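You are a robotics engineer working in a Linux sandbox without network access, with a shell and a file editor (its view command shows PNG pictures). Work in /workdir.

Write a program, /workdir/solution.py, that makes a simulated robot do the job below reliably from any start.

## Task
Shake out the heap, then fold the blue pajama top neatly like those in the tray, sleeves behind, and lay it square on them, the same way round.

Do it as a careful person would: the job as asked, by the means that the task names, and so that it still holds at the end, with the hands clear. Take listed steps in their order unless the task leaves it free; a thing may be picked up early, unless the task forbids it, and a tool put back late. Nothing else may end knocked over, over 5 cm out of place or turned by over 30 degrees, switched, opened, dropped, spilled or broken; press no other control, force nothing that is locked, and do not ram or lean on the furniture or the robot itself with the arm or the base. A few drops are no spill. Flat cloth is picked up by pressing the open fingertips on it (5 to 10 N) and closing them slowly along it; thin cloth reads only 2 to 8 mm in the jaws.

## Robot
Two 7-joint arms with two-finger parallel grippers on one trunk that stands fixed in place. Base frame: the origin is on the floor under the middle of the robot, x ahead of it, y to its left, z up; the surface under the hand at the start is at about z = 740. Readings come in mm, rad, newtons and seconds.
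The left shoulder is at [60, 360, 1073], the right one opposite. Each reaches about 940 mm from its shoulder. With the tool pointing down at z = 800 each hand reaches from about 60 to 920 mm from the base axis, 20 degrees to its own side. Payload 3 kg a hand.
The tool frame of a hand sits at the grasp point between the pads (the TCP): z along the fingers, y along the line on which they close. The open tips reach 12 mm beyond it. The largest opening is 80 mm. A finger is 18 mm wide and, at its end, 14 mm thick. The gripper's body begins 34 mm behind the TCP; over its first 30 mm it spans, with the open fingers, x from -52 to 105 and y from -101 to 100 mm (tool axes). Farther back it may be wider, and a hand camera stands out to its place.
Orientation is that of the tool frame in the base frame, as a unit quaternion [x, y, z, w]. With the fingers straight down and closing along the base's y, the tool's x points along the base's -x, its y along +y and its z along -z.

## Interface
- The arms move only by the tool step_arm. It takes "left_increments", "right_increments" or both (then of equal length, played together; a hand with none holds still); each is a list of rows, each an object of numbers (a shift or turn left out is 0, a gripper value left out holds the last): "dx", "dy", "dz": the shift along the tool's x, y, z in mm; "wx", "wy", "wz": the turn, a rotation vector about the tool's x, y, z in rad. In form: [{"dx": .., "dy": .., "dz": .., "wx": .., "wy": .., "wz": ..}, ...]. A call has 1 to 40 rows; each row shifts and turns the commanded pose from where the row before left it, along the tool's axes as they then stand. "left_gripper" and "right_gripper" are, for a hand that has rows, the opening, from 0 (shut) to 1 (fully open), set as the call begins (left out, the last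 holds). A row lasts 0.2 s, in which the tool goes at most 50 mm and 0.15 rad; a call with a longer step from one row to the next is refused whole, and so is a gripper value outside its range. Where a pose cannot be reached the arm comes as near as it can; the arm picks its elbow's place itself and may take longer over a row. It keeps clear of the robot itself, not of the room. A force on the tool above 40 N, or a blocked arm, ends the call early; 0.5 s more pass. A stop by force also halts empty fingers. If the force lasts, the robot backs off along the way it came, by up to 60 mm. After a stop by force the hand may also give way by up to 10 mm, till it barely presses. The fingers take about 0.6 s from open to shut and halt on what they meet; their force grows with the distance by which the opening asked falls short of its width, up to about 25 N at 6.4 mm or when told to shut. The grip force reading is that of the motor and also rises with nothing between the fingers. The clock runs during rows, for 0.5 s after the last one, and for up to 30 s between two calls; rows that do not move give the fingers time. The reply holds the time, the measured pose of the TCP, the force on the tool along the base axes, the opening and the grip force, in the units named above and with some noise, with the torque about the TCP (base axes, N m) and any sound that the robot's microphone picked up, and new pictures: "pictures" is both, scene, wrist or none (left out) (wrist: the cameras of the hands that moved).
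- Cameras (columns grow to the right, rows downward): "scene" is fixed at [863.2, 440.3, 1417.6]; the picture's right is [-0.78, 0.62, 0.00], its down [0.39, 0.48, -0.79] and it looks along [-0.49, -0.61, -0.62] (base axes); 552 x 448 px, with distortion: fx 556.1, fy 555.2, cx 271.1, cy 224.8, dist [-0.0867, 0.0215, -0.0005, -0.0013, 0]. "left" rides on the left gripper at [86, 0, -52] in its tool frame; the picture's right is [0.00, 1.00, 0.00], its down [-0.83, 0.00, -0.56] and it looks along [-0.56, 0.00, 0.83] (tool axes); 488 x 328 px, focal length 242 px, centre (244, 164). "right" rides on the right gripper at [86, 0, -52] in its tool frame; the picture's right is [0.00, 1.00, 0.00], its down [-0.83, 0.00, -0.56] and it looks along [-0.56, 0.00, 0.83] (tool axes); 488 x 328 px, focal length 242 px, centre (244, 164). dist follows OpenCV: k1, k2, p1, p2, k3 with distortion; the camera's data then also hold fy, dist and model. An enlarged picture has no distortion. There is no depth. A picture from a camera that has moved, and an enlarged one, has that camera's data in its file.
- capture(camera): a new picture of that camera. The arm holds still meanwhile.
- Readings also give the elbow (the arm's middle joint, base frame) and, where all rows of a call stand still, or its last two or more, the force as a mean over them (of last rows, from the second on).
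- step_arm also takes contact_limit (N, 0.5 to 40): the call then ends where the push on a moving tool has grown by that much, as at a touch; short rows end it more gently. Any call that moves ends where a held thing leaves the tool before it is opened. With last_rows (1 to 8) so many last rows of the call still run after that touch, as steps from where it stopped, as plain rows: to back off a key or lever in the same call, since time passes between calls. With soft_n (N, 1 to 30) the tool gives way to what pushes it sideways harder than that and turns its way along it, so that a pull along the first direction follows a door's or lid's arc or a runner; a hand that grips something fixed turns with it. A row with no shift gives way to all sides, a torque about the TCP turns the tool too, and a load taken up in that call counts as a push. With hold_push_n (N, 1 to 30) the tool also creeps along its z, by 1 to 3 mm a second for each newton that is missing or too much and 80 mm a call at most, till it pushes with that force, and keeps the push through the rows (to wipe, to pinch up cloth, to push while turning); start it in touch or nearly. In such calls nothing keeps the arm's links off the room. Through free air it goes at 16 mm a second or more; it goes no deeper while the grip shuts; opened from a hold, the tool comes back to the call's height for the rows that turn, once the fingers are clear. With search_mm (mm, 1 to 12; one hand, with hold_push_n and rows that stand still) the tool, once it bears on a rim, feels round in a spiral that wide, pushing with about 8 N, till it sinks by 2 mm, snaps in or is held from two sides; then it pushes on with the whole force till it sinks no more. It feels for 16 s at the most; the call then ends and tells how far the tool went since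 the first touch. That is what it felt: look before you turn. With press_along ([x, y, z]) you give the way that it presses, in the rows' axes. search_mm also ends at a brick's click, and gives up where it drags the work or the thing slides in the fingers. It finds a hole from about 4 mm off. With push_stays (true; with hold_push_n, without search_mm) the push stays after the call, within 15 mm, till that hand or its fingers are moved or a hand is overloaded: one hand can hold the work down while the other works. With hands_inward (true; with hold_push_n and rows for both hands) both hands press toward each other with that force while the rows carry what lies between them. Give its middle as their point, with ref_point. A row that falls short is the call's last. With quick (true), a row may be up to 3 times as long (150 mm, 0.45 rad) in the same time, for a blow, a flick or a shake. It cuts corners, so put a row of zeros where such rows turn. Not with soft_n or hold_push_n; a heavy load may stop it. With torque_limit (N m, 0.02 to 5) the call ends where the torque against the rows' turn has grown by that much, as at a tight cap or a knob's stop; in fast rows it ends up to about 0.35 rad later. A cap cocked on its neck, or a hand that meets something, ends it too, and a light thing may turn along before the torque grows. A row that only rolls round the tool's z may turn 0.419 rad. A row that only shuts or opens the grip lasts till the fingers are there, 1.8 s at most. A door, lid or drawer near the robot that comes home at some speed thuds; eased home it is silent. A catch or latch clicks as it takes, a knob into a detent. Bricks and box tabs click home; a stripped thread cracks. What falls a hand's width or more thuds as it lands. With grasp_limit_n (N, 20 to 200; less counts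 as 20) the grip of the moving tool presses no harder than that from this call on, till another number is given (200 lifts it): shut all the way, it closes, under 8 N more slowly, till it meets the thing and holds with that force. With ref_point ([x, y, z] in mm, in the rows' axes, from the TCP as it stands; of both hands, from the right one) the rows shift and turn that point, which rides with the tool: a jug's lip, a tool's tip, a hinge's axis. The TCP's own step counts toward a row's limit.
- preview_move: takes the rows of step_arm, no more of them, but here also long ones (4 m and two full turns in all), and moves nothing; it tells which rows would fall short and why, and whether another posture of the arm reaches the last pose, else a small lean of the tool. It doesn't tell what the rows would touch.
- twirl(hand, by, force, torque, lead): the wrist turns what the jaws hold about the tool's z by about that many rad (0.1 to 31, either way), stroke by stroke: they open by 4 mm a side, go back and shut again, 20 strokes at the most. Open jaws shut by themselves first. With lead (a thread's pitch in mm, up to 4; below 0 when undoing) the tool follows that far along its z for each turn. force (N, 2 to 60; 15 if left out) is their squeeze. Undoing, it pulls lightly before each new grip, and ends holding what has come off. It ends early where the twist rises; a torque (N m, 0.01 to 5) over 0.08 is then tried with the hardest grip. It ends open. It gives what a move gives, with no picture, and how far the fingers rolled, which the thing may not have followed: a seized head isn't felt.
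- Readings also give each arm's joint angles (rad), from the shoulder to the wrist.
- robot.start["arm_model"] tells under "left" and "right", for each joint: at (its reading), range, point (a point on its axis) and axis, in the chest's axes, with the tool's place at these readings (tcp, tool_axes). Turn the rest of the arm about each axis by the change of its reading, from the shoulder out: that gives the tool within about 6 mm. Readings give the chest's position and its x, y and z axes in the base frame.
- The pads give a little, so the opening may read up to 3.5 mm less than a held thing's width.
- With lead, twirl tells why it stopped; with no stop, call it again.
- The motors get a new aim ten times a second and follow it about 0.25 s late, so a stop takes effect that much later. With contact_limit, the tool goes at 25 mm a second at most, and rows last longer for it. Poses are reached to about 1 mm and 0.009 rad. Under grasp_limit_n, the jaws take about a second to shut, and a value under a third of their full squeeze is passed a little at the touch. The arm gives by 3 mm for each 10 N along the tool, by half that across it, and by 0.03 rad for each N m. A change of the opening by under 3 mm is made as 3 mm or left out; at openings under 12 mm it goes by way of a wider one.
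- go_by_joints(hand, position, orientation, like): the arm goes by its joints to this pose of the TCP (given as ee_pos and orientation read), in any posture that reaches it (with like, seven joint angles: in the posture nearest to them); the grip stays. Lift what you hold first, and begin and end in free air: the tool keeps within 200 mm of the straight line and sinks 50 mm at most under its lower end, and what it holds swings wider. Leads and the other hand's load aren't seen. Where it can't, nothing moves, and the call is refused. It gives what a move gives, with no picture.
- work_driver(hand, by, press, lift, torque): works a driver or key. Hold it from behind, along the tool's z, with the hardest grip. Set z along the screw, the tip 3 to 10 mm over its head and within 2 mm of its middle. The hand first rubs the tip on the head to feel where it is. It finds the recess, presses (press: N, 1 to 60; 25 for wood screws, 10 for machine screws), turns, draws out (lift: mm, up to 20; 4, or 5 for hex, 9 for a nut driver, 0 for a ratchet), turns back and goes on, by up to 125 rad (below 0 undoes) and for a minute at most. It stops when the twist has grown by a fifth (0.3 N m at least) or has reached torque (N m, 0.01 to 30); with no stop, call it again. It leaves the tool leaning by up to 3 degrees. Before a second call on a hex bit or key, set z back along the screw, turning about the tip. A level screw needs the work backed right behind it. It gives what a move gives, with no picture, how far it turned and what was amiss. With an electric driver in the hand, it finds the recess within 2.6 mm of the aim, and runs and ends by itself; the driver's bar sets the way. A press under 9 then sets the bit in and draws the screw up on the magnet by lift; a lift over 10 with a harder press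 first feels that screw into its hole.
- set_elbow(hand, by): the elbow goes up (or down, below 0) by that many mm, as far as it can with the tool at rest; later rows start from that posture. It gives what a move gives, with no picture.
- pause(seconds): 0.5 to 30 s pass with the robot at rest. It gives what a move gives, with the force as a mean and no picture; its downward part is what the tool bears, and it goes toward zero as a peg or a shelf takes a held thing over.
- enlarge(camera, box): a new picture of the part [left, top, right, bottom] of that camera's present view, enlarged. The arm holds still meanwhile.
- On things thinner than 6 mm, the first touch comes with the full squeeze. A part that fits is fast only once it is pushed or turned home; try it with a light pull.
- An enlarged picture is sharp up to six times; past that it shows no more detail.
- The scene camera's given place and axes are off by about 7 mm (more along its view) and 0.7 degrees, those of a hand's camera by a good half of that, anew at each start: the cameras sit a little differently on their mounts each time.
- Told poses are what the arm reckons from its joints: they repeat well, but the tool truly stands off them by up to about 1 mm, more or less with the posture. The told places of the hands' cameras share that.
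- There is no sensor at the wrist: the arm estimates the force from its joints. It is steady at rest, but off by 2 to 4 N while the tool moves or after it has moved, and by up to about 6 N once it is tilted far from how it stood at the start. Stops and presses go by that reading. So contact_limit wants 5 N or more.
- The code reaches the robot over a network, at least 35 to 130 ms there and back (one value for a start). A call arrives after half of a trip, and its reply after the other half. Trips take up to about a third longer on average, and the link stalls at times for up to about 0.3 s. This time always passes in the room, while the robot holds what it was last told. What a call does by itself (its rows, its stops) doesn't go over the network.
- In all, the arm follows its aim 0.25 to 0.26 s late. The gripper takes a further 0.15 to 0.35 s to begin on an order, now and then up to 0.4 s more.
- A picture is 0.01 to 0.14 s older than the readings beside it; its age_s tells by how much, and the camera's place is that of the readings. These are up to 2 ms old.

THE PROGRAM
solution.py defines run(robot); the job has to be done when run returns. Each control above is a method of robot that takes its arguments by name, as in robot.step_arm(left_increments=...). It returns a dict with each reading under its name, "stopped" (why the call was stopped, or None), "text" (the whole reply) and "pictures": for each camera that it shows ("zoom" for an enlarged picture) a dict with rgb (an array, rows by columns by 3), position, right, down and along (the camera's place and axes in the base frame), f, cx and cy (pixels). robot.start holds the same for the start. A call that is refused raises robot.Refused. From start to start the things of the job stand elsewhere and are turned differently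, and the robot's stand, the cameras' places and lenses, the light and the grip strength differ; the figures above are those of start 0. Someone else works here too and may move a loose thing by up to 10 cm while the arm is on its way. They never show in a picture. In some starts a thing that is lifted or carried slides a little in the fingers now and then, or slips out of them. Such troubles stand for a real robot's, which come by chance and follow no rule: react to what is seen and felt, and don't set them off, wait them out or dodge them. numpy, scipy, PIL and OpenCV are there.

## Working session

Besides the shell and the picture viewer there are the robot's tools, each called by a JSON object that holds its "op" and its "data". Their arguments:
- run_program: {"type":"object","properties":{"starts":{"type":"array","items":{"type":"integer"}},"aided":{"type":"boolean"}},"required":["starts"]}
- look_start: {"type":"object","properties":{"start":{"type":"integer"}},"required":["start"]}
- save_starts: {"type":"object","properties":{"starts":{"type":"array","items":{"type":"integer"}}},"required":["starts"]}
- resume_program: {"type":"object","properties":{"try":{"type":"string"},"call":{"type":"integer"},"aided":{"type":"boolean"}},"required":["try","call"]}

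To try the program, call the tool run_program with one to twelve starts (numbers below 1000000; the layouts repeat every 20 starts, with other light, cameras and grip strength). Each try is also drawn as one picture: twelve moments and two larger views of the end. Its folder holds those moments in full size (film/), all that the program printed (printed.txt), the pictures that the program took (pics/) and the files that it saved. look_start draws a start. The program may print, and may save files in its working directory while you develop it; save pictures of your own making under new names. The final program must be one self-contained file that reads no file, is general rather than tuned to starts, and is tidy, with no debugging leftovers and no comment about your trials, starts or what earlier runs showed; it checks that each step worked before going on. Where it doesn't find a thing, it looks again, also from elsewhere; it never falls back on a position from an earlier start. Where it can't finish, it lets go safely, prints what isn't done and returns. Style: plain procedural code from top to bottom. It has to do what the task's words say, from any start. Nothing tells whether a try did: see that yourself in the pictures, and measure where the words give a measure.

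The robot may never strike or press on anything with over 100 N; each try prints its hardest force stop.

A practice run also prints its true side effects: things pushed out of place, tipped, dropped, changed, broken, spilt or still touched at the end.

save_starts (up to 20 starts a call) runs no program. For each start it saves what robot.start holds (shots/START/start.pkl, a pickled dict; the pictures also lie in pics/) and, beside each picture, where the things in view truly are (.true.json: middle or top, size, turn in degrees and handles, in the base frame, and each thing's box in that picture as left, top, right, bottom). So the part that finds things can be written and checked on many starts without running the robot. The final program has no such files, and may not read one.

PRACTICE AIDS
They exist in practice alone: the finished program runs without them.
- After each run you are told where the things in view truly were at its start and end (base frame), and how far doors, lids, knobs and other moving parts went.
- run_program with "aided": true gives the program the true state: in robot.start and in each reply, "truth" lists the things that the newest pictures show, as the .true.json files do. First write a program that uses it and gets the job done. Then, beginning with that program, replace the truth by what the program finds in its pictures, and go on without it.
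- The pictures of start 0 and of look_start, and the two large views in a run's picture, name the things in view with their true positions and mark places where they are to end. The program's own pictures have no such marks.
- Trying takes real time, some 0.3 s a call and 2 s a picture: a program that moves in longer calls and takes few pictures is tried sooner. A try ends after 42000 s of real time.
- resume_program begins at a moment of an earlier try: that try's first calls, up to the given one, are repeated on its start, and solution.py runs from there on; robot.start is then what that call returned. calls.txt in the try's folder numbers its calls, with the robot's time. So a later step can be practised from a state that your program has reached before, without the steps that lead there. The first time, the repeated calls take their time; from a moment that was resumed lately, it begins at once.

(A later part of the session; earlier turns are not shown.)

```bash
cd /workdir && cat src/e_work.py
```

```text
# ---------------------------------------------------------------- handling cloth

def holds(hand):
    return 0.5 < NOW[hand + "_finger_gap"] < 22


def at_height(spots, z):
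    return np.c_[spots, np.broadcast_to(z, len(spots))]


def left_first(spots):
    """The order in which two spots go to the left and the right hand."""
    return np.argsort(-np.asarray(spots) @ unit(90 + 30 * np.sign(SCENE["pile"]["middle"][1])))


def swing(start, end):
    """Pairs of places that lead from one pair to another while the line between them turns evenly."""
    spans = [pair[0] - pair[1] for pair in (start, end)]
    turn = wrap(heading(spans[1]) - 90) - wrap(heading(spans[0]) - 90)
    count = int(max(abs(turn) / 25, np.linalg.norm(end - start, axis=1).max() / 150)) + 1
    places = []
    for share in np.arange(1, count + 1) / count:
        span = np.r_[to_base((0, share * turn), spans[0][:2]), share * spans[1][2]]
        places.append(((1 - share) * start + share * end).mean(0) + np.outer([0.5, -0.5], span))
    return places


def trail(ends, drops, direction, surface, drag):
    """Five pairs of places that trail hanging cloth down onto a surface, in a direction, till the hands are at their ends.

    drops tells how far the cloth hangs down below each hand; drag is how far it slides on the surface.
    """
    least = min(drops)
    more = np.asarray(drops) - least
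    places = []
    for to_go, to_drag, slope in ((1, 1, 90), (0.85, 0.5, 85), (0.5, 0.25, 70), (0.25, 0.25, 45), (0, 0, 0)):
        back = least * to_go + min(drag * to_drag, drag * to_go) + more * (1 - unit(slope)[0])
        places.append(at_height(ends - np.outer(back, unit(direction)), surface + 25 + (least - 20) * to_go + more * unit(slope)[1]))
    return places


def leave(place, direction, strokes, sink=0):
    """Two pairs of places: the open fingers stroke the pinched edge out, and rise."""
    stroked = place + np.outer(strokes, np.r_[unit(direction), 0]) - [0, 0, sink]
    return [stroked, stroked + np.outer([35, -35], normed(place[0] - place[1])) + [0, 0, 100]]


def pinch(robot, cloth, poses, opening, thickness):
    """Check from close by that the cloth is still there, press the open fingertips on it and close them along it."""
    move(robot, {hand: backed_off(pose) for hand, pose in poses.items()}, grip=opening)
    for hand, pose in poses.items():
        if mismatch(cloth, robot.capture(camera=hand)["pictures"][hand], pose[:2]) > 0.42:
            raise RuntimeError("the top no longer lies where it was seen")
    for push in (7, 9, 10):
        move(robot, raised(poses, 25 + thickness), raised(poses, thickness), step=30)
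        for _ in range(5):
            heights = {hand: pose_of(hand)[2] for hand in poses}
            hold_still(robot, poses, 2, hold_push_n=push, grip=opening)
            if all(NOW[hand + "_contact_force"][2] > 3 and pose_of(hand)[2] > heights[hand] - 6 for hand in poses):
                break
        hold_still(robot, poses, 1, hold_push_n=push, grip=0)
        poses = {hand: pose + np.r_[5 * normed(cloth["middle"] - pose[:2]), 0, 0, 0, 0]
                 for hand, pose in poses.items() if not holds(hand)}
        if not poses:
            return
        note("miss", *poses)
        opening = min(opening + 12, 70)
        move(robot, raised(poses, 25), step=30, grip=12)
        hold_still(robot, poses, 1, grip=opening)
    raise RuntimeError("the fingers closed on no cloth")


def carry(robot, waypoints, step):
    move(robot, *waypoints, step=step, grip=0)
    if not all(holds(hand) for hand in waypoints[0]):
        raise RuntimeError("the cloth slipped out of the fingers")


def let_go(robot, waypoints, opening):
    hold_still(robot, waypoints[0], 1, grip=opening)
    move(robot, *waypoints, step=25)


def shake(robot, hands):
    poses = {hand: pose_of(hand) for hand in hands}
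    across = 25 * unit(heading(pose_of("left") - pose_of("right")) + 90)
    beats = [[*across, 70], [0, 0, -15]] * 3 + [[0, 0, 0]]
    stopped = play(robot, {hand: [shifted(poses, beat)[hand] for beat in beats] for hand in hands}, quick=True)
    if stopped:
        raise RuntimeError(stopped)


def on_table(spot):
    """The spot, moved in if it is too near the table's edge to pinch there."""
    return np.array([max(spot[0], SCENE["edge"] + 28), spot[1]])


def inside_tip(cloth, tip, inset):
    points = MAP_XY[cloth["mask"]]
    return on_table(tip + inset * unit(heading(points[np.linalg.norm(points - tip, axis=1) < 45].mean(0) - tip)))


def corner_near(cloth, point, outward, inset):
    """A place to pinch: inset from the cloth's tip that points toward the heading outward near the given point."""
    edge = cloth["border"]
    distance = np.linalg.norm(edge - point, axis=1)
    edge = edge[distance < distance.min() + 45]
    return inside_tip(cloth, edge[np.argmax(edge @ unit(outward))], inset)


def edge_spot(cloth, point, outward, inset):
    """A place to pinch: inset from where the line through the point leaves the cloth toward the heading outward."""
    u, v = to_frame((point, outward), MAP_XY[cloth["mask"]]).T
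    return on_table(point + (u[np.abs(v) < np.abs(v).min() + 3].max() - inset) * unit(outward))


def hem_corner(cloth, frame, side):
    return corner_near(cloth, to_base(frame, [LENGTH, side * HALF_WIDTH]), frame[1] + 45 * side, 23)


# ---------------------------------------------------------------- shaking out

def room_left(points):
    """How far the points keep from the tray and from the table's edges."""
    from_walls = np.minimum(SCENE["left"] - points[..., 1], points[..., 1] - SCENE["right"]) - 170
    return np.minimum.reduce([outside(SCENE["pile"], points) - 48, from_walls, points[..., 0] - SCENE["edge"]]).min(-1)


def free_lane():
    """The y nearest to the robot's middle at which the top has room to lie spread."""
    return min(range(-300, 301, 10), key=lambda y: abs(y) - 10 * min(0, room_left(
        np.array([[x, y + dy] for x in (360, 440, 520, 600) for dy in (-230, 0, 230)]))))


def far_or_near(hand, places, far=760):
    distance = np.linalg.norm(places[..., :2] - SHOULDER[hand][:2], axis=-1)
    return np.sum(beyond(distance, np.asarray(far), 35) + beyond(distance, 400, -40), -1)


def plan_spread(grips, drops, direction):
    """Where to lay the top down flat so that it has room and both hands reach all that they have to.

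    grips are the (u, v) that the hands hold, direction is the way it is trailed, from its u axis.
    """
    origins = MAP_XY[::6, ::6].reshape(-1, 1, 2)
    outline = along_line(np.vstack([WORKING_ROOM, WORKING_ROOM[::-1] * [1, -1]]), 20)
    best = (np.inf, None)
    for angle in np.sign(SCENE["pile"]["middle"][1]) * np.arange(48, 86, 3):
        places = trail(to_base((0, angle), grips), drops, angle + direction, TABLE_Z, 50)
        cost = (np.maximum(25 - room_left(origins + to_base((0, angle), outline)), 0) / 10) ** 3
        cost += beyond(abs(angle), 51, 22) + beyond(np.abs(origins[:, 0, 1]), 220, 120)
        for i, hand in enumerate(HANDS):
            side_grip = CUFF_GRIP if SIDE[hand] * angle < 0 else HEM_GRIP
            folding = to_base((0, angle), [side_grip, side_grip * [1, -1], [LENGTH - 15, 70 * SIDE[hand]]])
            cost += far_or_near(hand, origins + [*folding, places[0][i, :2], places[-1][i, :2]], [770, 770, 715, 770, 770])
        if cost.min() < best[0]:
            best = (cost.min(), (origins[cost.argmin(), 0], angle))
    return best[1]


def spread_by(robot, cloth, frame, spots, drops, direction):
    """Pick the top up at two spots, shake it and trail it down flat; returns where, or None if out of reach."""
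    order = left_first(spots)
    spots, drops = np.array(spots)[order], np.array(drops)[order]
    grips = to_frame(frame, spots)
    mirror = np.sign(grips[0, 1] - grips[1, 1]) if direction == 0 else -1 if face_up(cloth) else 1
    goal = plan_spread(grips * [1, mirror], drops, direction * mirror)
    way = goal[1] + direction * mirror
    laying = trail(to_base(goal, grips * [1, mirror]), drops, way, TABLE_Z, 50)
    lifting = [at_height(spots, ground(spots) + 14), at_height(spots, ground(spots) + 60)]
    lifting += swing(lifting[-1] + [0, 0, 150], at_height(laying[2][:, :2], laying[0][:, 2] + 20))
    course = plan_course(lifting + laying + leave(laying[-1], way, 24), frame[1] + 90, 25)
    note("spread", goal, grips)
    if course is None:
        return None
    pinch(robot, cloth, course[0], 32, 10)
    carry(robot, course[1:-7], 42)
    shake(robot, HANDS)
    carry(robot, course[-7:-6], 42)
    carry(robot, course[-6:-2], 40)
    let_go(robot, course[-2:], 20)
    return to_base(goal, [LENGTH / 2, 0])


def spread_by_side(robot, cloth, frame):
    """Spread the top by the cuff and the hem corner of the side that lies better, so that it ends face down."""
    side = max((1, -1), key=lambda side: sleeve_share(cloth, frame, side) + 2 * agreement(cloth, frame, "side", 12, [side])
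               + 0.3 * side * unit(frame[1] + 90)[0])
    spots = [corner_near(cloth, to_base(frame, [88, side * 222]), frame[1] + 125 * side, 20), hem_corner(cloth, frame, side)]
    return spread_by(robot, cloth, frame, spots, np.abs(to_frame(frame, spots)[:, 1]) + 235, 90 * side)


def outer_tips(cloth, turn):
    """Two tips of crumpled cloth: those farthest apart or, on every other turn, one of them and the tip farthest aside."""
    edge = cloth["border"][cloth["border"][:, 0] > SCENE["edge"]]
    apart = spatial.distance.cdist(edge, edge)
    tips = edge[list(np.unravel_index(apart.argmax(), apart.shape))]
    aside = edge[np.argmax(np.abs(to_frame((tips[0], heading(tips[1] - tips[0])), edge)[:, 1]))]
    if turn % 2:
        tips[np.argmin(np.linalg.norm(tips - aside, axis=1))] = aside
    return tips[np.argsort(-tips[:, 1])]


def shake_out_heap(robot, cloth, tips):
    """Take crumpled cloth by two tips, pull it taut in the air, shake it and trail it down; returns where, or None."""
    spots = np.array([inside_tip(cloth, tip, 24) for tip in tips])
    half = max(np.linalg.norm(tips[0] - tips[1]) / 2 - 30, 95)
    y = free_lane()

    def abreast(x, z):
        return np.array([[x, y + half, z], [x, y - half, z]])

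    def held_at(x, z):
        return {hand: easy_pose(hand, place, -90 * SIDE[hand]) for hand, place in zip(HANDS, abreast(x, z))}

    lifting = [at_height(spots, ground(spots) + 14), at_height(spots, ground(spots) + 94), abreast(560, 1120)]
    course = plan_course(lifting, heading(tips[0] - tips[1]) - 90, 30)
    if course is None:
        return None
    pinch(robot, cloth, course[0], 50, 25)
    carry(robot, course[1:] + [held_at(560, 1120)], 42)
    for _ in range(3):
        before, half = half, 280
        play(robot, rows_through([held_at(560, 1120)], 10), contact_limit=5)
        half = (pose_of("left")[1] - pose_of("right")[1]) / 2 - 5
        carry(robot, [held_at(560, 1120)], 42)
        if half > 190 or half < before + 6:
            break
    shake(robot, HANDS)
    x = max(SCENE["edge"] + 50, 340)
    laying = [held_at(x + 350, 1090), held_at(x + 300, 1020), held_at(x + 20, TABLE_Z + 40)]
    half -= 10
    carry(robot, laying + [held_at(x, TABLE_Z + 30)], 42)
    let_go(robot, [held_at(x, TABLE_Z + 125)], 40)
    return np.array([x + 140, y])


def hang_out(robot, cloth):
    """Lift tangled cloth with one hand by its far tip, shake it and trail it out; returns where."""
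    edge = cloth["border"]
    x, y = edge.T
    cost = beyond(y, SCENE["left"] - 200, 20) + beyond(y, SCENE["right"] + 200, -20) - x / 30
    costs = {hand: cost + far_or_near(hand, edge[:, None]) - SIDE[hand] * (y - free_lane() / 2) / 300 for hand in HANDS}
    hand = min(HANDS, key=lambda hand: costs[hand].min())
    spot = inside_tip(cloth, edge[costs[hand].argmin()], 20)
    move(robot, parked(np.clip(spot[1] - 100 * SIDE[hand], *sorted([0, -180 * SIDE[hand]]))), grip=80)
    pinch(robot, cloth, {hand: easy_pose(hand, np.r_[spot, ground(spot) + 14], heading(spot - SHOULDER[hand][:2]))}, 44, 25)
    return trail_with_one_hand(robot, hand)


def trail_with_one_hand(robot, hand):
    """Shake the cloth that hangs from one hand and trail it aslant over the middle of the table; returns where."""
    y, start = free_lane(), pose_of(hand)
    arm = np.array([720, y - 40 * SIDE[hand]]) - SHOULDER[hand][:2]
    far = SHOULDER[hand][:2] + min(np.linalg.norm(arm), 760) * normed(arm)
    near = np.array([max(SCENE["edge"] + 60, 370), y + 190 * SIDE[hand]])
    places = [[*start[:2], max(start[2], 1000)], [*far, 1240], [*near, TABLE_Z + 40], [*near, TABLE_Z + 160]]
    yaws = [start[3]] + [-45 * SIDE[hand]] * 3
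    course = [{hand: easy_pose(hand, place, yaw)} for place, yaw in zip(places, yaws)]
    move(robot, {other: pose for other, pose in parked(far[1] / 2 - 80 * SIDE[hand]).items() if other != hand}, grip=80)
    carry(robot, course[:2], 42)
    shake(robot, [hand])
    carry(robot, course[2:3], 42)
    let_go(robot, course[3:], 40)
    return (far + near) / 2


def spread_out(robot, near, folded):
    """Shake the top out till it lies flat and face down; returns its map and frame."""
    hangs, shakes, spreads = (0, 2, 3) if folded else (0, 0, 0)
    for _ in range(12):
        cloth = look_at_cloth(robot, near)
        frame = fit_cut(cloth)
        hem, body, yoke = (agreement(cloth, frame, part, within) for part, within in (("hem", 18), ("side", 12), ("yoke", 14)))
        note("state", frame, area(cloth["mask"]), area(cloth["print"]), hem, body, yoke, hangs, shakes, spreads)
        if spreads and min(hem, body, yoke) > 0.65 and not face_up(cloth) and 40 < np.sign(SCENE["pile"]["middle"][1]) * frame[1] < 92:
            return cloth, frame
        likeness = (hem + body) * (spreads < 3 and area(cloth["mask"]) > 60000)
        near = None
        if likeness > 1.0 and abs(frame[1]) < 100 and (face_up(cloth) or spreads == 1 and body < 0.65):
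            near = spread_by_side(robot, cloth, frame)
        if near is None and likeness > 1.3:
            near = spread_by(robot, cloth, frame, [hem_corner(cloth, frame, side) for side in (1, -1)], [LENGTH - 15] * 2, 0)
        if near is not None:
            spreads += 1
        elif shakes < 2 and hangs % 2 == 0:
            near = shake_out_heap(robot, cloth, outer_tips(cloth, shakes))
            shakes += 1
        if near is None:
            near = hang_out(robot, cloth)
            hangs, shakes, spreads = hangs + 1, 0, 0
    raise RuntimeError("the top would not lie flat")


# ---------------------------------------------------------------- folding

def turn_over(robot, cloth, spots, radii, strokes, inward, opening, thickness):
    """Pinch an edge at two spots and turn it over a crease that lies radii inward of them; returns the new map."""
    order = left_first(spots)
    spots, radii, strokes = spots[order], radii[order] - opening / 2, np.array(strokes)[order]
    places = [at_height(spots + np.outer(radii * (1 - unit(angle)[0]), unit(inward)),
                        TABLE_Z + 14 + 0.75 * radii * unit(angle)[1] + (8 + 2 * thickness) * angle / 180)
              for angle in (0, 35, 70, 110, 145, 180)]
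    course = plan_course(places + leave(places[-1], inward, strokes, 4), inward, 8, turning=False)
    if course is None:
        raise RuntimeError("the edge to be folded is out of reach")
    pinch(robot, cloth, course[0], opening, thickness)
    carry(robot, course[1:-2], 20)
    let_go(robot, course[-2:], 20)
    return look_at_cloth(robot, cloth["middle"], thickness)


def fold_sides(robot, cloth, frame):
    """Fold both sides with their sleeves onto the back; returns the map and the measures of the strip."""
    half = SCENE["pile"]["width"] / 2 - 1
    near = 1 if frame[1] > 0 else -1
    for side in (near, -near):
        outward = frame[1] + 90 * side
        cuff = corner_near(cloth, to_base(frame, [100, side * 222]), outward + 5 * side, 20)
        spots = np.array([edge_spot(cloth, spot, outward, 14) for spot in (cuff, hem_corner(cloth, frame, side))])
        u, v = to_frame(frame, spots).T
        creases = half + 4 - 18 * (u - 100) / 315
        cloth = turn_over(robot, cloth, spots, side * v - creases, [0, 35], outward + 180, 32, 4)
        if side == near:
            frame = refit(cloth, frame, -side)
            note("half", frame, (side * to_frame(frame, cloth["border"])[:, 1]).max())
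            if (side * to_frame(frame, cloth["border"])[:, 1]).max() > half + 30 or agreement(cloth, frame, "side", 12, [-side]) < 0.5:
                raise RuntimeError("the first side did not fold in")
    strip = measure_packet(cloth["mask"], frame[1])
    note("strip", strip)
    if abs(strip["width"] - 2 * half) > 32 or strip["excess"] > 25 or strip["length"] < LENGTH - 30:
        raise RuntimeError("the sides did not fold in neatly")
    return cloth, strip


def fold_hem(robot, cloth, strip):
    """Fold the lower half up onto the back; returns the map and the measures of the packet."""
    frame, length = strip["frame"], SCENE["pile"]["length"] + 4
    flanks = [edge_spot(cloth, to_base(frame, [strip["length"] - 25, 0]), frame[1] + turn, 20) for turn in (90, -90)]
    half = max(np.linalg.norm(flanks[0] - flanks[1]), HANDS_APART) / 2
    spots = np.array([edge_spot(cloth, to_base((np.mean(flanks, 0), frame[1]), [0, v]), frame[1], 9) for v in (half, -half)])
    cloth = turn_over(robot, cloth, spots, to_frame(frame, spots)[:, 0] - length - 5, [30, 30], frame[1] + 180, 44, 8)
    packet = measure_packet(cloth["mask"], frame[1])
    note("packet", packet)
    if abs(packet["length"] - length) > 22 or abs(packet["width"] - strip["width"]) > 20 or packet["excess"] > 25:
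        raise RuntimeError("the lower half did not fold up neatly")
    return cloth, packet


# ---------------------------------------------------------------- stacking

def lay_on_pile(robot, cloth, packet):
    """Lift the packet by the corners of its fold, let it hang and trail it onto the pile, collar first and face up."""
    pile = SCENE["pile"]
    half, drop = max(packet["width"] / 2 - 24, HANDS_APART / 2), packet["length"] + 17
    spots = to_base(packet["frame"], [[packet["length"] - 5, v] for v in (half, -half)])
    spots = spots[left_first(spots)]
    taut = spots + np.outer([3, -3], normed(spots[0] - spots[1]))
    way = pile["frame"][1]
    ends = to_base((pile["middle"], way), [[packet["length"] / 2 - 20, side * (half + 3)] for side in (-1, 1)])
    for drag in (-5, -15, -25):
        laying = trail(ends, [drop] * 2, way, pile["top"] + 8, drag)
        if max(np.linalg.norm(place - SHOULDER[hand]) for hand, place in zip(HANDS, laying[0])) < REACH - 40:
            break
    peel, floor, top = -drop * unit(packet["frame"][1]), ground(spots), pile["top"] + drop + 45
    lifting = [at_height(spots, floor + 14), at_height(taut + 0.2 * peel, floor + 0.55 * drop), at_height(taut + 0.6 * peel, top)]
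    lifting += swing(lifting[-1], at_height(laying[0][:, :2], top))
    course = plan_course(lifting + laying + leave(laying[-1], way, 20, -3), packet["frame"][1] + 180, 8)
    if course is None:
        raise RuntimeError("the pile is out of reach")
    note("carry", drag, course[0], course[-7], course[-3])
    pinch(robot, cloth, course[0], 48, 10)
    carry(robot, course[1:3], 25)
    for poses in course[3:-7]:
        carry(robot, [poses], 30)
    hold_still(robot, HANDS, 2, pictures="wrist")
    if any(pile_strays(picture) for picture in NOW["pictures"].values()):
        carry(robot, course[-9:0:-1] + [raised(course[0], 16)], 25)
        let_go(robot, [raised(course[0], 100)], 50)
        return False
    carry(robot, course[-7:-2], 20)
    let_go(robot, course[-2:], 20)
    return True


def smooth(robot, packet):
    """Press the open fingertips on the top as it lies on the pile, and stroke it smooth and square toward its collar."""
    pile = SCENE["pile"]
    hand, way = "left" if pile["middle"][1] > 0 else "right", pile["frame"][1]
    spot = to_base(packet["frame"], [70, 0])
    aside = np.clip(-1.6 * to_frame(pile["frame"], spot)[1], -28, 28)
    ahead = np.clip(2 * (packet["middle"] - pile["middle"]) @ unit(way), 6 + 0.55 * abs(aside), 30)
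    lean = np.interp(np.linalg.norm(spot - SHOULDER[hand][:2]), [250, 360], [26, 0])
    start = {hand: np.r_[spot, pile["top"] + 21, wrap(way, 180), lean * unit(way)]}
    note("slide", spot, [ahead, aside, 0, 0])
    move(robot, raised(start, 80), raised(start, 25), start, grip=78)
    hold_still(robot, [hand], 3, hold_push_n=6)
    end = {hand: pose_of(hand) + [*to_base((0, way), [-ahead, aside]), 0, -0.4 * aside, 0, 0]}
    play(robot, rows_through([end], 6), hold_push_n=6)
    move(robot, raised(end, 70))


def stack(robot, cloth, packet):
    """Lay the packet on the pile, smooth it and check how it lies."""
    for _ in range(3):
        SCENE["pile"] = look_at_pile(robot, SCENE["pile"]["middle"])
        cloth = look_at_cloth(robot, cloth["middle"], 8)
        if lay_on_pile(robot, cloth, measure_packet(cloth["mask"], packet["frame"][1])):
            break
    cloth, packet, overhang = look_at_stack(robot)
    for _ in range(3):
        smooth(robot, packet)
        cloth, packet, overhang = look_at_stack(robot)
        if overhang[0] > -16 and np.abs(overhang[1:]).max() < 16:
            break
    size_error = max(abs(packet[measure] - SCENE["pile"][measure] - 2 * PILE_RIM) for measure in ("length", "width"))
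    if not face_up(cloth) or packet["excess"] > 15 or size_error > 25:
        raise RuntimeError("the top on the pile is not folded neatly")
    if np.abs(overhang).max() > 24:
        raise RuntimeError("the top does not lie square on the pile")
    move(robot, parked())


def let_go_safely(robot):
    """After a mishap: lay down what a hand still holds, and lift both hands clear; returns where to look next."""
    near = np.array([560, 0])
    try:
        keeper = next((hand for hand in HANDS if holds(hand) and pose_of(hand)[2] > TABLE_Z + 130), None)
        free = [hand for hand in HANDS if hand != keeper]
        hold_still(robot, free, 1, grip=50)
        apart = 25 * normed((pose_of("left") - pose_of("right"))[:2])
        move(robot, {hand: pose_of(hand) + [*apart * SIDE[hand], max(950 - pose_of(hand)[2], 0), 0, 0, 0] for hand in free})
        if keeper:
            near = trail_with_one_hand(robot, keeper)
        move(robot, parked(), grip=80)
    except (RuntimeError, robot.Refused):
        hold_still(robot, HANDS, 1, grip=50)
        play(robot, rows_through([raised({hand: pose_of(hand) for hand in HANDS}, 80)], 30))
    return near


def run(robot):
    NOW.update(robot.start)
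    SCENE.clear()
    near, folded = np.array([560, 0]), False
    for _ in range(5):
        try:
            if not SCENE:
                survey(robot)
            elif outside(SCENE["pile"], MAP_XY[look_at_cloth(robot, near)["mask"]]).min() > 0:
                SCENE["pile"] = look_at_pile(robot, SCENE["pile"]["middle"])
            cloth, frame = spread_out(robot, near, folded)
            cloth, strip = fold_sides(robot, cloth, frame)
            folded = True
            cloth, packet = fold_hem(robot, cloth, strip)
            stack(robot, cloth, packet)
            print("The top is folded and lies on the pile.")
            return
        except (RuntimeError, ValueError, robot.Refused) as mishap:
            lacking = str(mishap)
            note("MISHAP", lacking[:200])
            near = let_go_safely(robot)
    print(f"The job is not done: {lacking}.")
```

```bash
cd /workdir && cat src/c_see.py src/d_look.py
```

```text
# ---------------------------------------------------------------- seeing

def project(picture, points):
    ray = np.asarray(points, float) - picture["position"]
    depth = np.maximum(ray @ picture["along"], 1.0)
    return np.stack([picture["cx"] + picture["f"] * (ray @ picture["right"]) / depth,
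                     picture["cy"] + picture["f"] * (ray @ picture["down"]) / depth], -1)


def top_view(picture, z):
    """A hand camera's picture drawn on the map at height z, and where on the map it has a free view."""
    pixels = project(picture, np.dstack([MAP_XY, np.full(MAP_XY.shape[:2], z)])).astype(np.float32)
    column, row = pixels[..., 0], pixels[..., 1]
    rows, columns = picture["rgb"].shape[:2]
    seen = (column > 1) & (column < columns - 2) & (row > 1) & (row < rows - 2)
    seen &= (row - picture["cy"]) / picture["f"] < 0.25  # the fingers fill the picture's foot
    rgb = cv2.remap(cv2.GaussianBlur(picture["rgb"], (0, 0), 0.7), column, row, cv2.INTER_LINEAR)
    return rgb.astype(np.float32), seen


def is_blue(rgb):
    return (rgb[..., 2] > 1.13 * rgb[..., 0] + 2) & (rgb[..., 1] > 1.04 * rgb[..., 0])


def red_patch(picture, z):
    """The largest red patch of a picture on the map, and whether it is wholly in view."""
    rgb, seen = top_view(picture, z)
    tint = rgb / np.median(picture["rgb"][:220].reshape(-1, 3), axis=0)
    patch = largest_patch((tint[..., 0] > 1.4 * tint[..., 1]) & (tint[..., 2] > 0.8 * tint[..., 1])
                          & (tint[..., 0] > 0.42) & seen)
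    return patch, bool(seen[ndimage.binary_dilation(patch, iterations=2)].all())


def largest_patch(mask):
    labels, count = ndimage.label(ndimage.binary_opening(mask))
    if count == 0:
        return np.zeros_like(mask)
    return ndimage.binary_fill_holes(labels == 1 + np.argmax(np.bincount(labels.ravel())[1:]))


def area(mask):
    return float(mask.sum()) * CELL ** 2


def border(mask):
    """The outline of a patch on the map, as points in order."""
    contours, _ = cv2.findContours(mask.astype(np.uint8), cv2.RETR_EXTERNAL, cv2.CHAIN_APPROX_NONE)
    cells = max(contours, key=len)[:, 0]
    return MAP_XY[cells[:, 1], cells[:, 0]]


def sample(image, xy):
    cells = (np.asarray(xy, float).reshape(-1, 2) - MAP_XY[0, 0]) / CELL
    return ndimage.map_coordinates(np.asarray(image, np.float32), cells.T, order=1, mode="nearest")


def map_cloth(pictures, z):
    """The blue top on the map, with the yellow chest print that it encloses; None if the pictures don't show it."""
    covered = np.ones(MAP_XY.shape[:2], bool)
    in_view = np.zeros_like(covered)
    yellow = np.zeros_like(covered)
    for picture in pictures:
        rgb, seen = top_view(picture, z)
        covered &= is_blue(rgb) | ~seen
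        yellow |= (rgb[..., 1] > 1.25 * rgb[..., 2]) & seen
        in_view |= seen
    mask = largest_patch(ndimage.binary_closing(covered & in_view, iterations=2))
    if area(mask) < 4000:
        return None
    depth = ndimage.distance_transform_edt(mask) - ndimage.distance_transform_edt(~mask)
    return {"mask": mask, "depth": (depth * CELL).astype(np.float32), "border": border(mask),
            "middle": MAP_XY[mask].mean(0), "z": z, "print": yellow & mask,
            "whole": bool(in_view[ndimage.binary_dilation(mask, iterations=3)].all())}


def fit_cut(cloth):
    """The frame in which the top's cut agrees best with the cloth's outline."""
    half = np.vstack([along_line(part) for part in OUTLINE.values()])
    points = np.vstack([half, half[::-1] * [1, -1]])
    step, reach = 3 * CELL, 48
    near_edge = np.exp(-0.5 * (cloth["depth"][::3, ::3] / 8) ** 2)
    near_edge = np.pad(near_edge, reach).astype(np.float32)
    inside = np.pad(cloth["mask"][::3, ::3], reach).astype(np.float32)
    centre = np.array([LENGTH / 2, 0])
    best = (-1.0, None)
    for angle in range(0, 360, 3):
        cells = np.round(to_base((0, angle), points - centre) / step).astype(np.int32) + reach
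        line = np.zeros((2 * reach + 1,) * 2, np.float32)
        np.add.at(line, (cells[:, 0], cells[:, 1]), 1 / len(cells))
        shape = cv2.fillPoly(np.zeros_like(line), [cells[:, ::-1].copy()], 1 / float(inside.sum()))
        score = cv2.matchTemplate(near_edge, line, cv2.TM_CCORR) + cv2.matchTemplate(inside, shape, cv2.TM_CCORR)
        if score.max() > best[0]:
            i, j = np.unravel_index(score.argmax(), score.shape)
            best = (score.max(), (MAP_XY[3 * i, 3 * j], angle))
    middle, angle = best[1]
    return settle(cloth, (to_base((middle, angle), -centre), angle), points)


def settle(cloth, frame, points, scale=8.0):
    """Shift and turn a frame a little so that these (u, v) come to lie on the cloth's edge."""
    centre = points.mean(0)

    def misses(p):
        return sample(cloth["depth"], to_base((p[:2], p[2]), points - centre)).astype(float)

    def slopes(p):
        return np.stack([misses(p + nudge) - misses(p - nudge) for nudge in 0.5 * np.eye(3)], -1)

    fit = optimize.least_squares(misses, np.r_[to_base(frame, centre), frame[1]], slopes, loss="arctan", f_scale=scale).x
    return to_base((fit[:2], fit[2]), -centre), wrap(fit[2])


def refit(cloth, frame, side):
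    """The top's frame when only this side of it still lies spread."""
    points = np.vstack([along_line(OUTLINE[part]) * [1, half] for part in ("yoke", "side", "hem") for half in (1, -1)])
    points = points[points[:, 1] * side > -60]
    return settle(cloth, settle(cloth, frame, points, 30.0), points)


def agreement(cloth, frame, part, within, sides=(1, -1)):
    """The share of a part of the cut's outline that the cloth's edge follows."""
    points = np.vstack([along_line(OUTLINE[part]) * [1, side] for side in sides])
    return float(np.mean(np.abs(sample(cloth["depth"], to_base(frame, points))) < within))


def sleeve_share(cloth, frame, side):
    """How much of a spread sleeve's area lies outside the body on this side."""
    u, v = to_frame(frame, MAP_XY[cloth["mask"]]).T
    return area((side * v > HALF_WIDTH + 8) & (u < 230)) / 6000


def face_up(cloth):
    return area(cloth["print"]) > 1200


def mismatch(cloth, picture, spot):
    """The share of the cloth around a spot on which a new picture and the map disagree."""
    rgb, seen = top_view(picture, cloth["z"])
    seen &= np.linalg.norm(MAP_XY - spot, axis=-1) < 60
    blue = is_blue(rgb) | cloth["print"]
    return area((blue ^ cloth["mask"]) & seen) / max(area((blue | cloth["mask"]) & seen), 1)


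def outside(packet, points):
    """How far the points lie outside a folded garment's rectangle."""
    uv = to_frame((packet["middle"], packet["frame"][1]), points)
    return (np.abs(uv) - [packet["length"] / 2, packet["width"] / 2]).max(-1)


def pile_strays(picture):
    """Whether a picture shows part of the pile away from where it was measured."""
    patch, _ = red_patch(picture, SCENE["pile"]["top"] - 10)
    note("stray", area(patch), area(patch & (outside(SCENE["pile"], MAP_XY) > 15)))
    return area(patch & (np.abs(outside(SCENE["pile"], MAP_XY) - 80) < 65)) > 1200


def map_pile(pictures):
    """The top garment of the pile, from two views: its frame, length, width and height; or None."""
    rays = []
    for picture in pictures:
        patch, whole = red_patch(picture, TABLE_Z)
        if area(patch) < 20000 or not whole:
            return None
        foot = MAP_XY[patch].mean(0)
        rays.append((foot, (picture["position"][:2] - foot) / (picture["position"][2] - TABLE_Z)))
    slant = rays[0][1] - rays[1][1]
    z = TABLE_Z + float(np.clip((rays[1][0] - rays[0][0]) @ slant / (slant @ slant), 10, 150))
    patch, _ = red_patch(pictures[-1], z)
    middle, _, angle = cv2.minAreaRect(border(patch).astype(np.float32))
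    frames = [(np.array(middle), angle + turn) for turn in (0, 90, 180, 270)]
    pile = measure_packet(patch, max(frames, key=lambda frame: neck_depth(patch, frame))[1])
    pile["top"] = z + 10  # the red patch includes the garment's flanks
    return pile


def neck_depth(mask, frame):
    """How far the middle of the patch's low-u end lies behind the two collar tips."""
    u, v = to_frame(frame, MAP_XY[mask]).T
    return u[np.abs(v) < 15].min() - max(u[v > 25].min(), u[v < -25].min())


def measure_packet(mask, angle):
    """The rectangle of a folded garment whose u runs roughly along angle, and what sticks out of it."""
    points = MAP_XY[mask]
    frame = (points.mean(0), angle)
    for _ in range(3):
        u, v = to_frame(frame, points).T
        at = np.linspace(u.min() + 0.22 * np.ptp(u), u.max() - 0.1 * np.ptp(u), 21)
        edges = np.array([[v[np.abs(u - a) < 2].min(), v[np.abs(u - a) < 2].max()] for a in at])
        slope = np.median((edges[10:] - edges[:-10]).mean(1)) / (at[10] - at[0])
        frame = (frame[0], frame[1] + np.degrees(np.arctan(slope)))
    low, high = np.median(edges, axis=0)
    frame = (to_base(frame, [u.min(), (low + high) / 2]), wrap(frame[1]))
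    u, v = to_frame(frame, points).T
    ends = [u[np.abs(v - a) < 2].max() for a in np.linspace(-0.4, 0.4, 17) * (high - low)]
    length = float(np.median(ends))
    return {"frame": frame, "middle": to_base(frame, [length / 2, 0]), "length": length, "width": float(high - low),
            "excess": float(max(np.abs(v).max() - (high - low) / 2, u.max() - length)),
            "fill": area(mask) / (length * (high - low))}


def table_edge(picture, start, direction):
    """The first straight edge that runs across the table, going from start in this direction."""
    rgb, seen = top_view(picture, TABLE_Z)
    uv = np.stack(np.meshgrid(np.arange(0, 440, 2), np.arange(-150, 150, 2), indexing="ij"), -1)
    points = to_base((start, direction), uv)
    shade = np.stack([np.log(sample(rgb[..., i], points) + 10).reshape(uv.shape[:2]) for i in range(3)], -1)
    change = np.percentile(np.abs(shade[4:] - shade[:-4]).max(-1), 35, axis=1)
    ends = (change > 0.13) | (sample(seen, points).reshape(uv.shape[:2])[4:].mean(1) < 0.7)
    return to_base((start, direction), [2 * np.argmax(np.r_[ends, True]) + 4, 0])



# ---------------------------------------------------------------- looking

def close_up(robot, hand, picture, points):
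    """An enlarged picture of the part of a hand camera's view that holds these points."""
    pixels = project(picture, points)
    rows, columns = picture["rgb"].shape[:2]
    low = np.clip(pixels.min(0) - 12, 0, [columns - 60, rows - 60])
    high = np.clip(pixels.max(0) + 12, low + 60, [columns, rows])
    return robot.enlarge(camera=hand, box=[int(value) for value in (*low, *high)])["pictures"]["zoom"]


def ground(spots):
    """The height of what the cloth lies on at these spots: the pile or the table."""
    return np.where(outside(SCENE["pile"], spots) < 35, SCENE["pile"]["top"], TABLE_Z)


def look_at_cloth(robot, near, thickness=4):
    """Map the top with both hand cameras from above, from other places too if it isn't wholly in view."""
    others = [(560, 0), (560, 200), (560, -200)]
    cloth = None
    for _ in range(4):
        x, y = np.clip(near, [430, -130], [560, 130])
        poses = {hand: np.array([x, y + 165 * SIDE[hand], 1170, -90 * SIDE[hand], 0,
                                 np.clip((near[1] - y) / 9, -20, 20) + 8 * SIDE[hand]]) for hand in HANDS}
        move(robot, poses, grip=80)
        pictures = {hand: robot.capture(camera=hand)["pictures"][hand] for hand in HANDS}
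        cloth = map_cloth([pictures[hand] for hand in HANDS], TABLE_Z + thickness)
        if cloth and cloth["whole"]:
            z = ground(cloth["middle"]) + thickness
            edge = np.c_[cloth["border"], np.full(len(cloth["border"]), z)]
            cloth = map_cloth([close_up(robot, hand, pictures[hand], edge) for hand in HANDS], z) or cloth
            break
        near = cloth["middle"] if cloth else others.pop() if others else near
    if cloth is None or cloth["middle"][0] < SCENE["edge"]:
        raise RuntimeError("the blue top is nowhere to be seen on the table")
    return cloth


def picture_over(robot, point, z):
    """A hand camera's picture from above a point, with the other hand out of the way."""
    hand = "left" if point[1] > 0 else "right"
    x = np.clip(point[0] + 60, 400, 620)
    move(robot, {**parked(), hand: np.array([x, point[1], z, 0, (point[0] + 60 - x) / 7 - 26, 0])}, grip=80)
    return robot.capture(camera=hand)["pictures"][hand]


def look_at_pile(robot, near=None):
    """Find the pile and measure it from two places."""
    searches = [(440, -360), (640, -360), (440, 300), (640, 300)]
    while True:
        if near is not None:
            pictures = [picture_over(robot, near + [0, np.sign(near[1]) * dy], 1050) for dy in (-140, 20)]
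            pile = map_pile(pictures)
            if pile and pile["fill"] > 0.85:
                return {**pile, "picture": pictures[-1]}
        if not searches:
            raise RuntimeError("the pile in the tray is nowhere to be seen")
        patch, _ = red_patch(picture_over(robot, searches.pop(0), 1170), TABLE_Z + 40)
        near = MAP_XY[patch].mean(0) if area(patch) > 8000 else None


def look_at_stack(robot):
    """The top on the pile, seen from over two corners: its map, its measures and its overhang.

    The overhang tells how far it reaches past the pile at the collar, on one side, at the fold and on the other side.
    """
    pile = SCENE["pile"]
    frame, size = (pile["middle"], pile["frame"][1]), np.array([pile["length"], pile["width"]])
    pictures = [picture_over(robot, to_base(frame, 0.3 * size * sign), 1080) for sign in (1, -1)]
    cloth = map_cloth(pictures, pile["top"] + 5)
    if cloth is None:
        raise RuntimeError("the top is not on the pile")
    packet = measure_packet(cloth["mask"], frame[1])
    uv = to_frame(frame, cloth["border"])
    overhang = np.r_[-uv.min(0), uv.max(0)] - np.r_[size, size] / 2 - PILE_RIM
    note("final", packet, area(cloth["print"]), "off", overhang)
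    return cloth, packet, overhang


def survey(robot):
    """Find the pile, the table's near edge and how far to each side the arms have room."""
    pile = look_at_pile(robot)
    tray_side, free_side = HANDS if pile["middle"][1] > 0 else HANDS[::-1]
    beside = pile["middle"] + [0, 190 * SIDE[tray_side]]
    limit = np.clip(table_edge(pile["picture"], beside, 90 * SIDE[tray_side])[1], beside[1] - 90, beside[1] + 90)
    start = np.array([500.0, 250 * SIDE[free_side]])
    picture = picture_over(robot, [440, 280 * SIDE[free_side]], 1170)
    SCENE.update({"pile": pile, "edge": table_edge(picture, start, 180)[0], tray_side: limit,
                  free_side: table_edge(picture, start, 90 * SIDE[free_side])[1]})
    note("scene", SCENE)
```

```bash
cd /workdir && cat dev/build.py dev/ed.py dev/v11.py dev/faults.py dev/hook.py dev/reh.sh; ls runs | tail -50
```

```text
import glob,sys,re
s="".join(open(f).read() for f in sorted(glob.glob('/workdir/src/[a-y]_*.py')))
if sys.argv[1]=='final':
    s="".join(l for l in s.splitlines(True) if not re.match(r'\s*note\(',l) and '# DEV' not in l)
else:
    cams=re.search(r'CAMS = (.*)',open('/workdir/dev/base0.py').read()).group(1)
    s+=open('/workdir/dev/hook.py').read().replace('__CAMS__',cams)+open('/workdir/dev/P.py').read()+open('/workdir/dev/endshots.py').read()+open(sys.argv[1]).read()
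open('/workdir/solution.py','w').write(s); compile(s,'solution.py','exec')
def rep(f,a,b,n=1):
    f='/workdir/src/'+f; s=open(f).read(); assert s.count(a)>=1 and (n==0 or s.count(a)==n),(f,a,s.count(a)); open(f,'w').write(s.replace(a,b))
def fn(f,name,new):
    import re
    f='/workdir/src/'+f; s=open(f).read(); m=re.search(r'^def %s\(.*?(?=^def |^# ---|\Z)'%name,s,re.S|re.M); assert m,name
    open(f,'w').write(s[:m.start()]+(new.strip('\n')+'\n\n\n' if new.strip() else '')+s[m.end():])
import inspect
_carry = carry
def carry(robot, waypoints, step):
    "fault = (caller, nth call by it, share of the waypoints, hands that lose the cloth)"
    f = P.get("fault"); who = inspect.stack()[1].function
    if f and who == f[0]:
        P["n"] = P.get("n", 0) + 1
        if P["n"] == f[1]:
            i = max(1, int(len(waypoints) * f[2])); move(robot, *waypoints[:i], step=step, grip=0)
            note("FAULT", f); hold_still(robot, f[3], 1, grip=20); hold_still(robot, f[3], 1, grip=0)
            waypoints = waypoints[i - 1:]
    _carry(robot, waypoints, step)
def variant(k):
    L, R = ("left",), ("right",)
    f = {0: ("shake_out_heap", 1, 0.7, L), 2: ("shake_out_heap", 2, 1, R), 3: ("spread_by", 1, 0.7, R), 5: ("spread_by", 2, 1, L), 6: ("spread_by", 1, 0.7, HANDS),
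         9: ("turn_over", 1, 0.4, L), 11: ("turn_over", 2, 0.4, R), 14: ("turn_over", 3, 0.4, L), 15: ("lay_on_pile", 2, 1, R), 19: None, 13: None, 17: ("lay_on_pile", 1, 0.5, L)}[k]
    return dict(BASE, fault=f, redo=[True] if f is None else [], tag=str(f and f[0][:5]) + str(f and f[1]), tries=3, **(dict(sin=9, op=42) if k in (0, 3, 6, 14, 19, 17) else {}))
import inspect
_carry = carry
def carry(robot, waypoints, step):
    "fault = (caller, nth call by it, share of the waypoints, hands that lose the cloth)"
    f = P.get("fault"); who = inspect.stack()[1].function
    if f and who == f[0]:
        P["n"] = P.get("n", 0) + 1
        if P["n"] == f[1]:
            i = max(1, int(len(waypoints) * f[2])); move(robot, *waypoints[:i], step=step, grip=0)
            note("FAULT", f); hold_still(robot, f[3], 1, grip=20); hold_still(robot, f[3], 1, grip=0)
            waypoints = waypoints[i - 1:]
    _carry(robot, waypoints, step)


# ---- development wrapper
import pickle, time, traceback
CAMS = __CAMS__
_T0 = time.time(); _N = [0]
def _f(a):
    if isinstance(a, dict): return "{" + " ".join(f"{k}:{_f(v)}" for k, v in a.items() if k not in ("mask", "depth", "border", "print", "cloth", "picture")) + "}"
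    if isinstance(a, (list, tuple, np.ndarray)): return "[" + " ".join(_f(v) for v in a) + "]"
    if isinstance(a, (float, np.floating)): return ("%.2f" if abs(a) < 3 else "%.0f") % a if a else "0"
    return str(a)
def note(*a):
    open("log.txt", "a").write("#%d t%.0f " % (_N[0], NOW.get("clock", 0)) + " ".join(_f(x) for x in a) + "\n")
print = lambda *a: note("PRINT", *a)
class _Spy:
    def __init__(s, r): s.r = r; s.start = r.start; s.Refused = r.Refused
    def __getattr__(s, n):
        def call(**kw):
            out = getattr(s.r, n)(**kw); _N[0] += 1
            rows = max([len(v) for k, v in kw.items() if k.endswith("increments")] + [0])
            t = "#%d t%.1f r%.0f %s %d %s stop=%s\n" % (_N[0], out.get("clock", -1), time.time() - _T0, n, rows, _f({k: v for k, v in kw.items() if not k.endswith("increments")}), out["stopped"])
            if "left_ee_pos" in out and n not in ("capture", "enlarge"):
                for h in HANDS: t += "    %s %s F%s gap %s %s q%s el%s\n" % (h[0], out[h + "_ee_pos"], _f(out[h + "_contact_force"]), out[h + "_finger_gap"], out[h + "_grip_force"], np.round(out[h + "_joint angles"], 1).tolist(), _f(out[h + "_elbow"]))
                t += "".join("    ! " + l + "\n" for l in out["text"].split("\n") if not l.startswith(("left_", "right_", "clock", "chest", "left joints", "right joints")))
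            for b in out.get("truth") or []:
                if b["name"].startswith("blue"): t += "    T " + _f({k: b[k] for k in ("own_corners", "neck", "lies_open", "top_z", "corners")}) + "\n"
            open("trace.txt", "a").write(t)
            for c, p in (out.get("pictures") or {}).items():
                p["id"] = "%03d%s" % (_N[0], c[0])
                cv2.imwrite("p%s.png" % p["id"], p["rgb"][..., ::-1]); pickle.dump({k: v for k, v in p.items() if k != "rgb"}, open("p%s.pkl" % p["id"], "wb"))
            return out
        return call
_mc = map_cloth
def map_cloth(pictures, z):
    c = _mc(pictures, z)
    open("maps.txt", "a").write("%s %s\n" % (z, " ".join(p["id"] for p in pictures)))
    return c
_run = run
P = {}
def run(robot):
    NOW.update(robot.start)
    k = -1
    if "scene" in (robot.start.get("pictures") or {}):
        k = min(CAMS, key=lambda i: np.linalg.norm(robot.start["pictures"]["scene"]["position"] - CAMS[i]))
    P.update(variant(k)); note("variant", k, P)
    try: (globals().get("dev_run") or _run)(_Spy(robot))
    except Exception: note("EXC", traceback.format_exc()[-700:])
    note("real", time.time() - _T0)
export OMP_NUM_THREADS=1 OPENBLAS_NUM_THREADS=1
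python3 /workdir/dev/reh.py ${1:-0,1,2,3,4,5,6,7,8,9} > /tmp/o1 2>&1 & python3 /workdir/dev/reh.py ${2:-10,11,12,13,14,15,16,17,18,19} > /tmp/o2 2>&1; wait; cat /tmp/o1 /tmp/o2 | sed -E 's/\|survey wall-?[0-9]+ //; s/(clear[4-9]|joint1[01])( |$)/ /g; s/\|[a-z0-9-]+( [12]\.[0-9]@[0-9,]+)? ( |$)//g'
017_start1
017_start10
017_start12
017_start13
017_start15
017_start16
017_start17
017_start18
017_start19
017_start4
017_start7
017_start8
018_start0
018_start11
018_start13
018_start14
018_start15
018_start17
018_start19
018_start2
018_start3
018_start5
018_start6
018_start9
019_start1001
019_start1004
019_start1007
019_start1008
019_start1010
019_start1011
019_start1012
019_start1015
019_start1016
019_start1017
019_start1018
019_start1019
020_start2000
020_start2002
020_start2003
020_start2005
020_start2006
020_start2008
020_start2009
020_start2011
020_start2013
020_start2014
020_start2016
020_start2019
021_start2008
022_start2008
```

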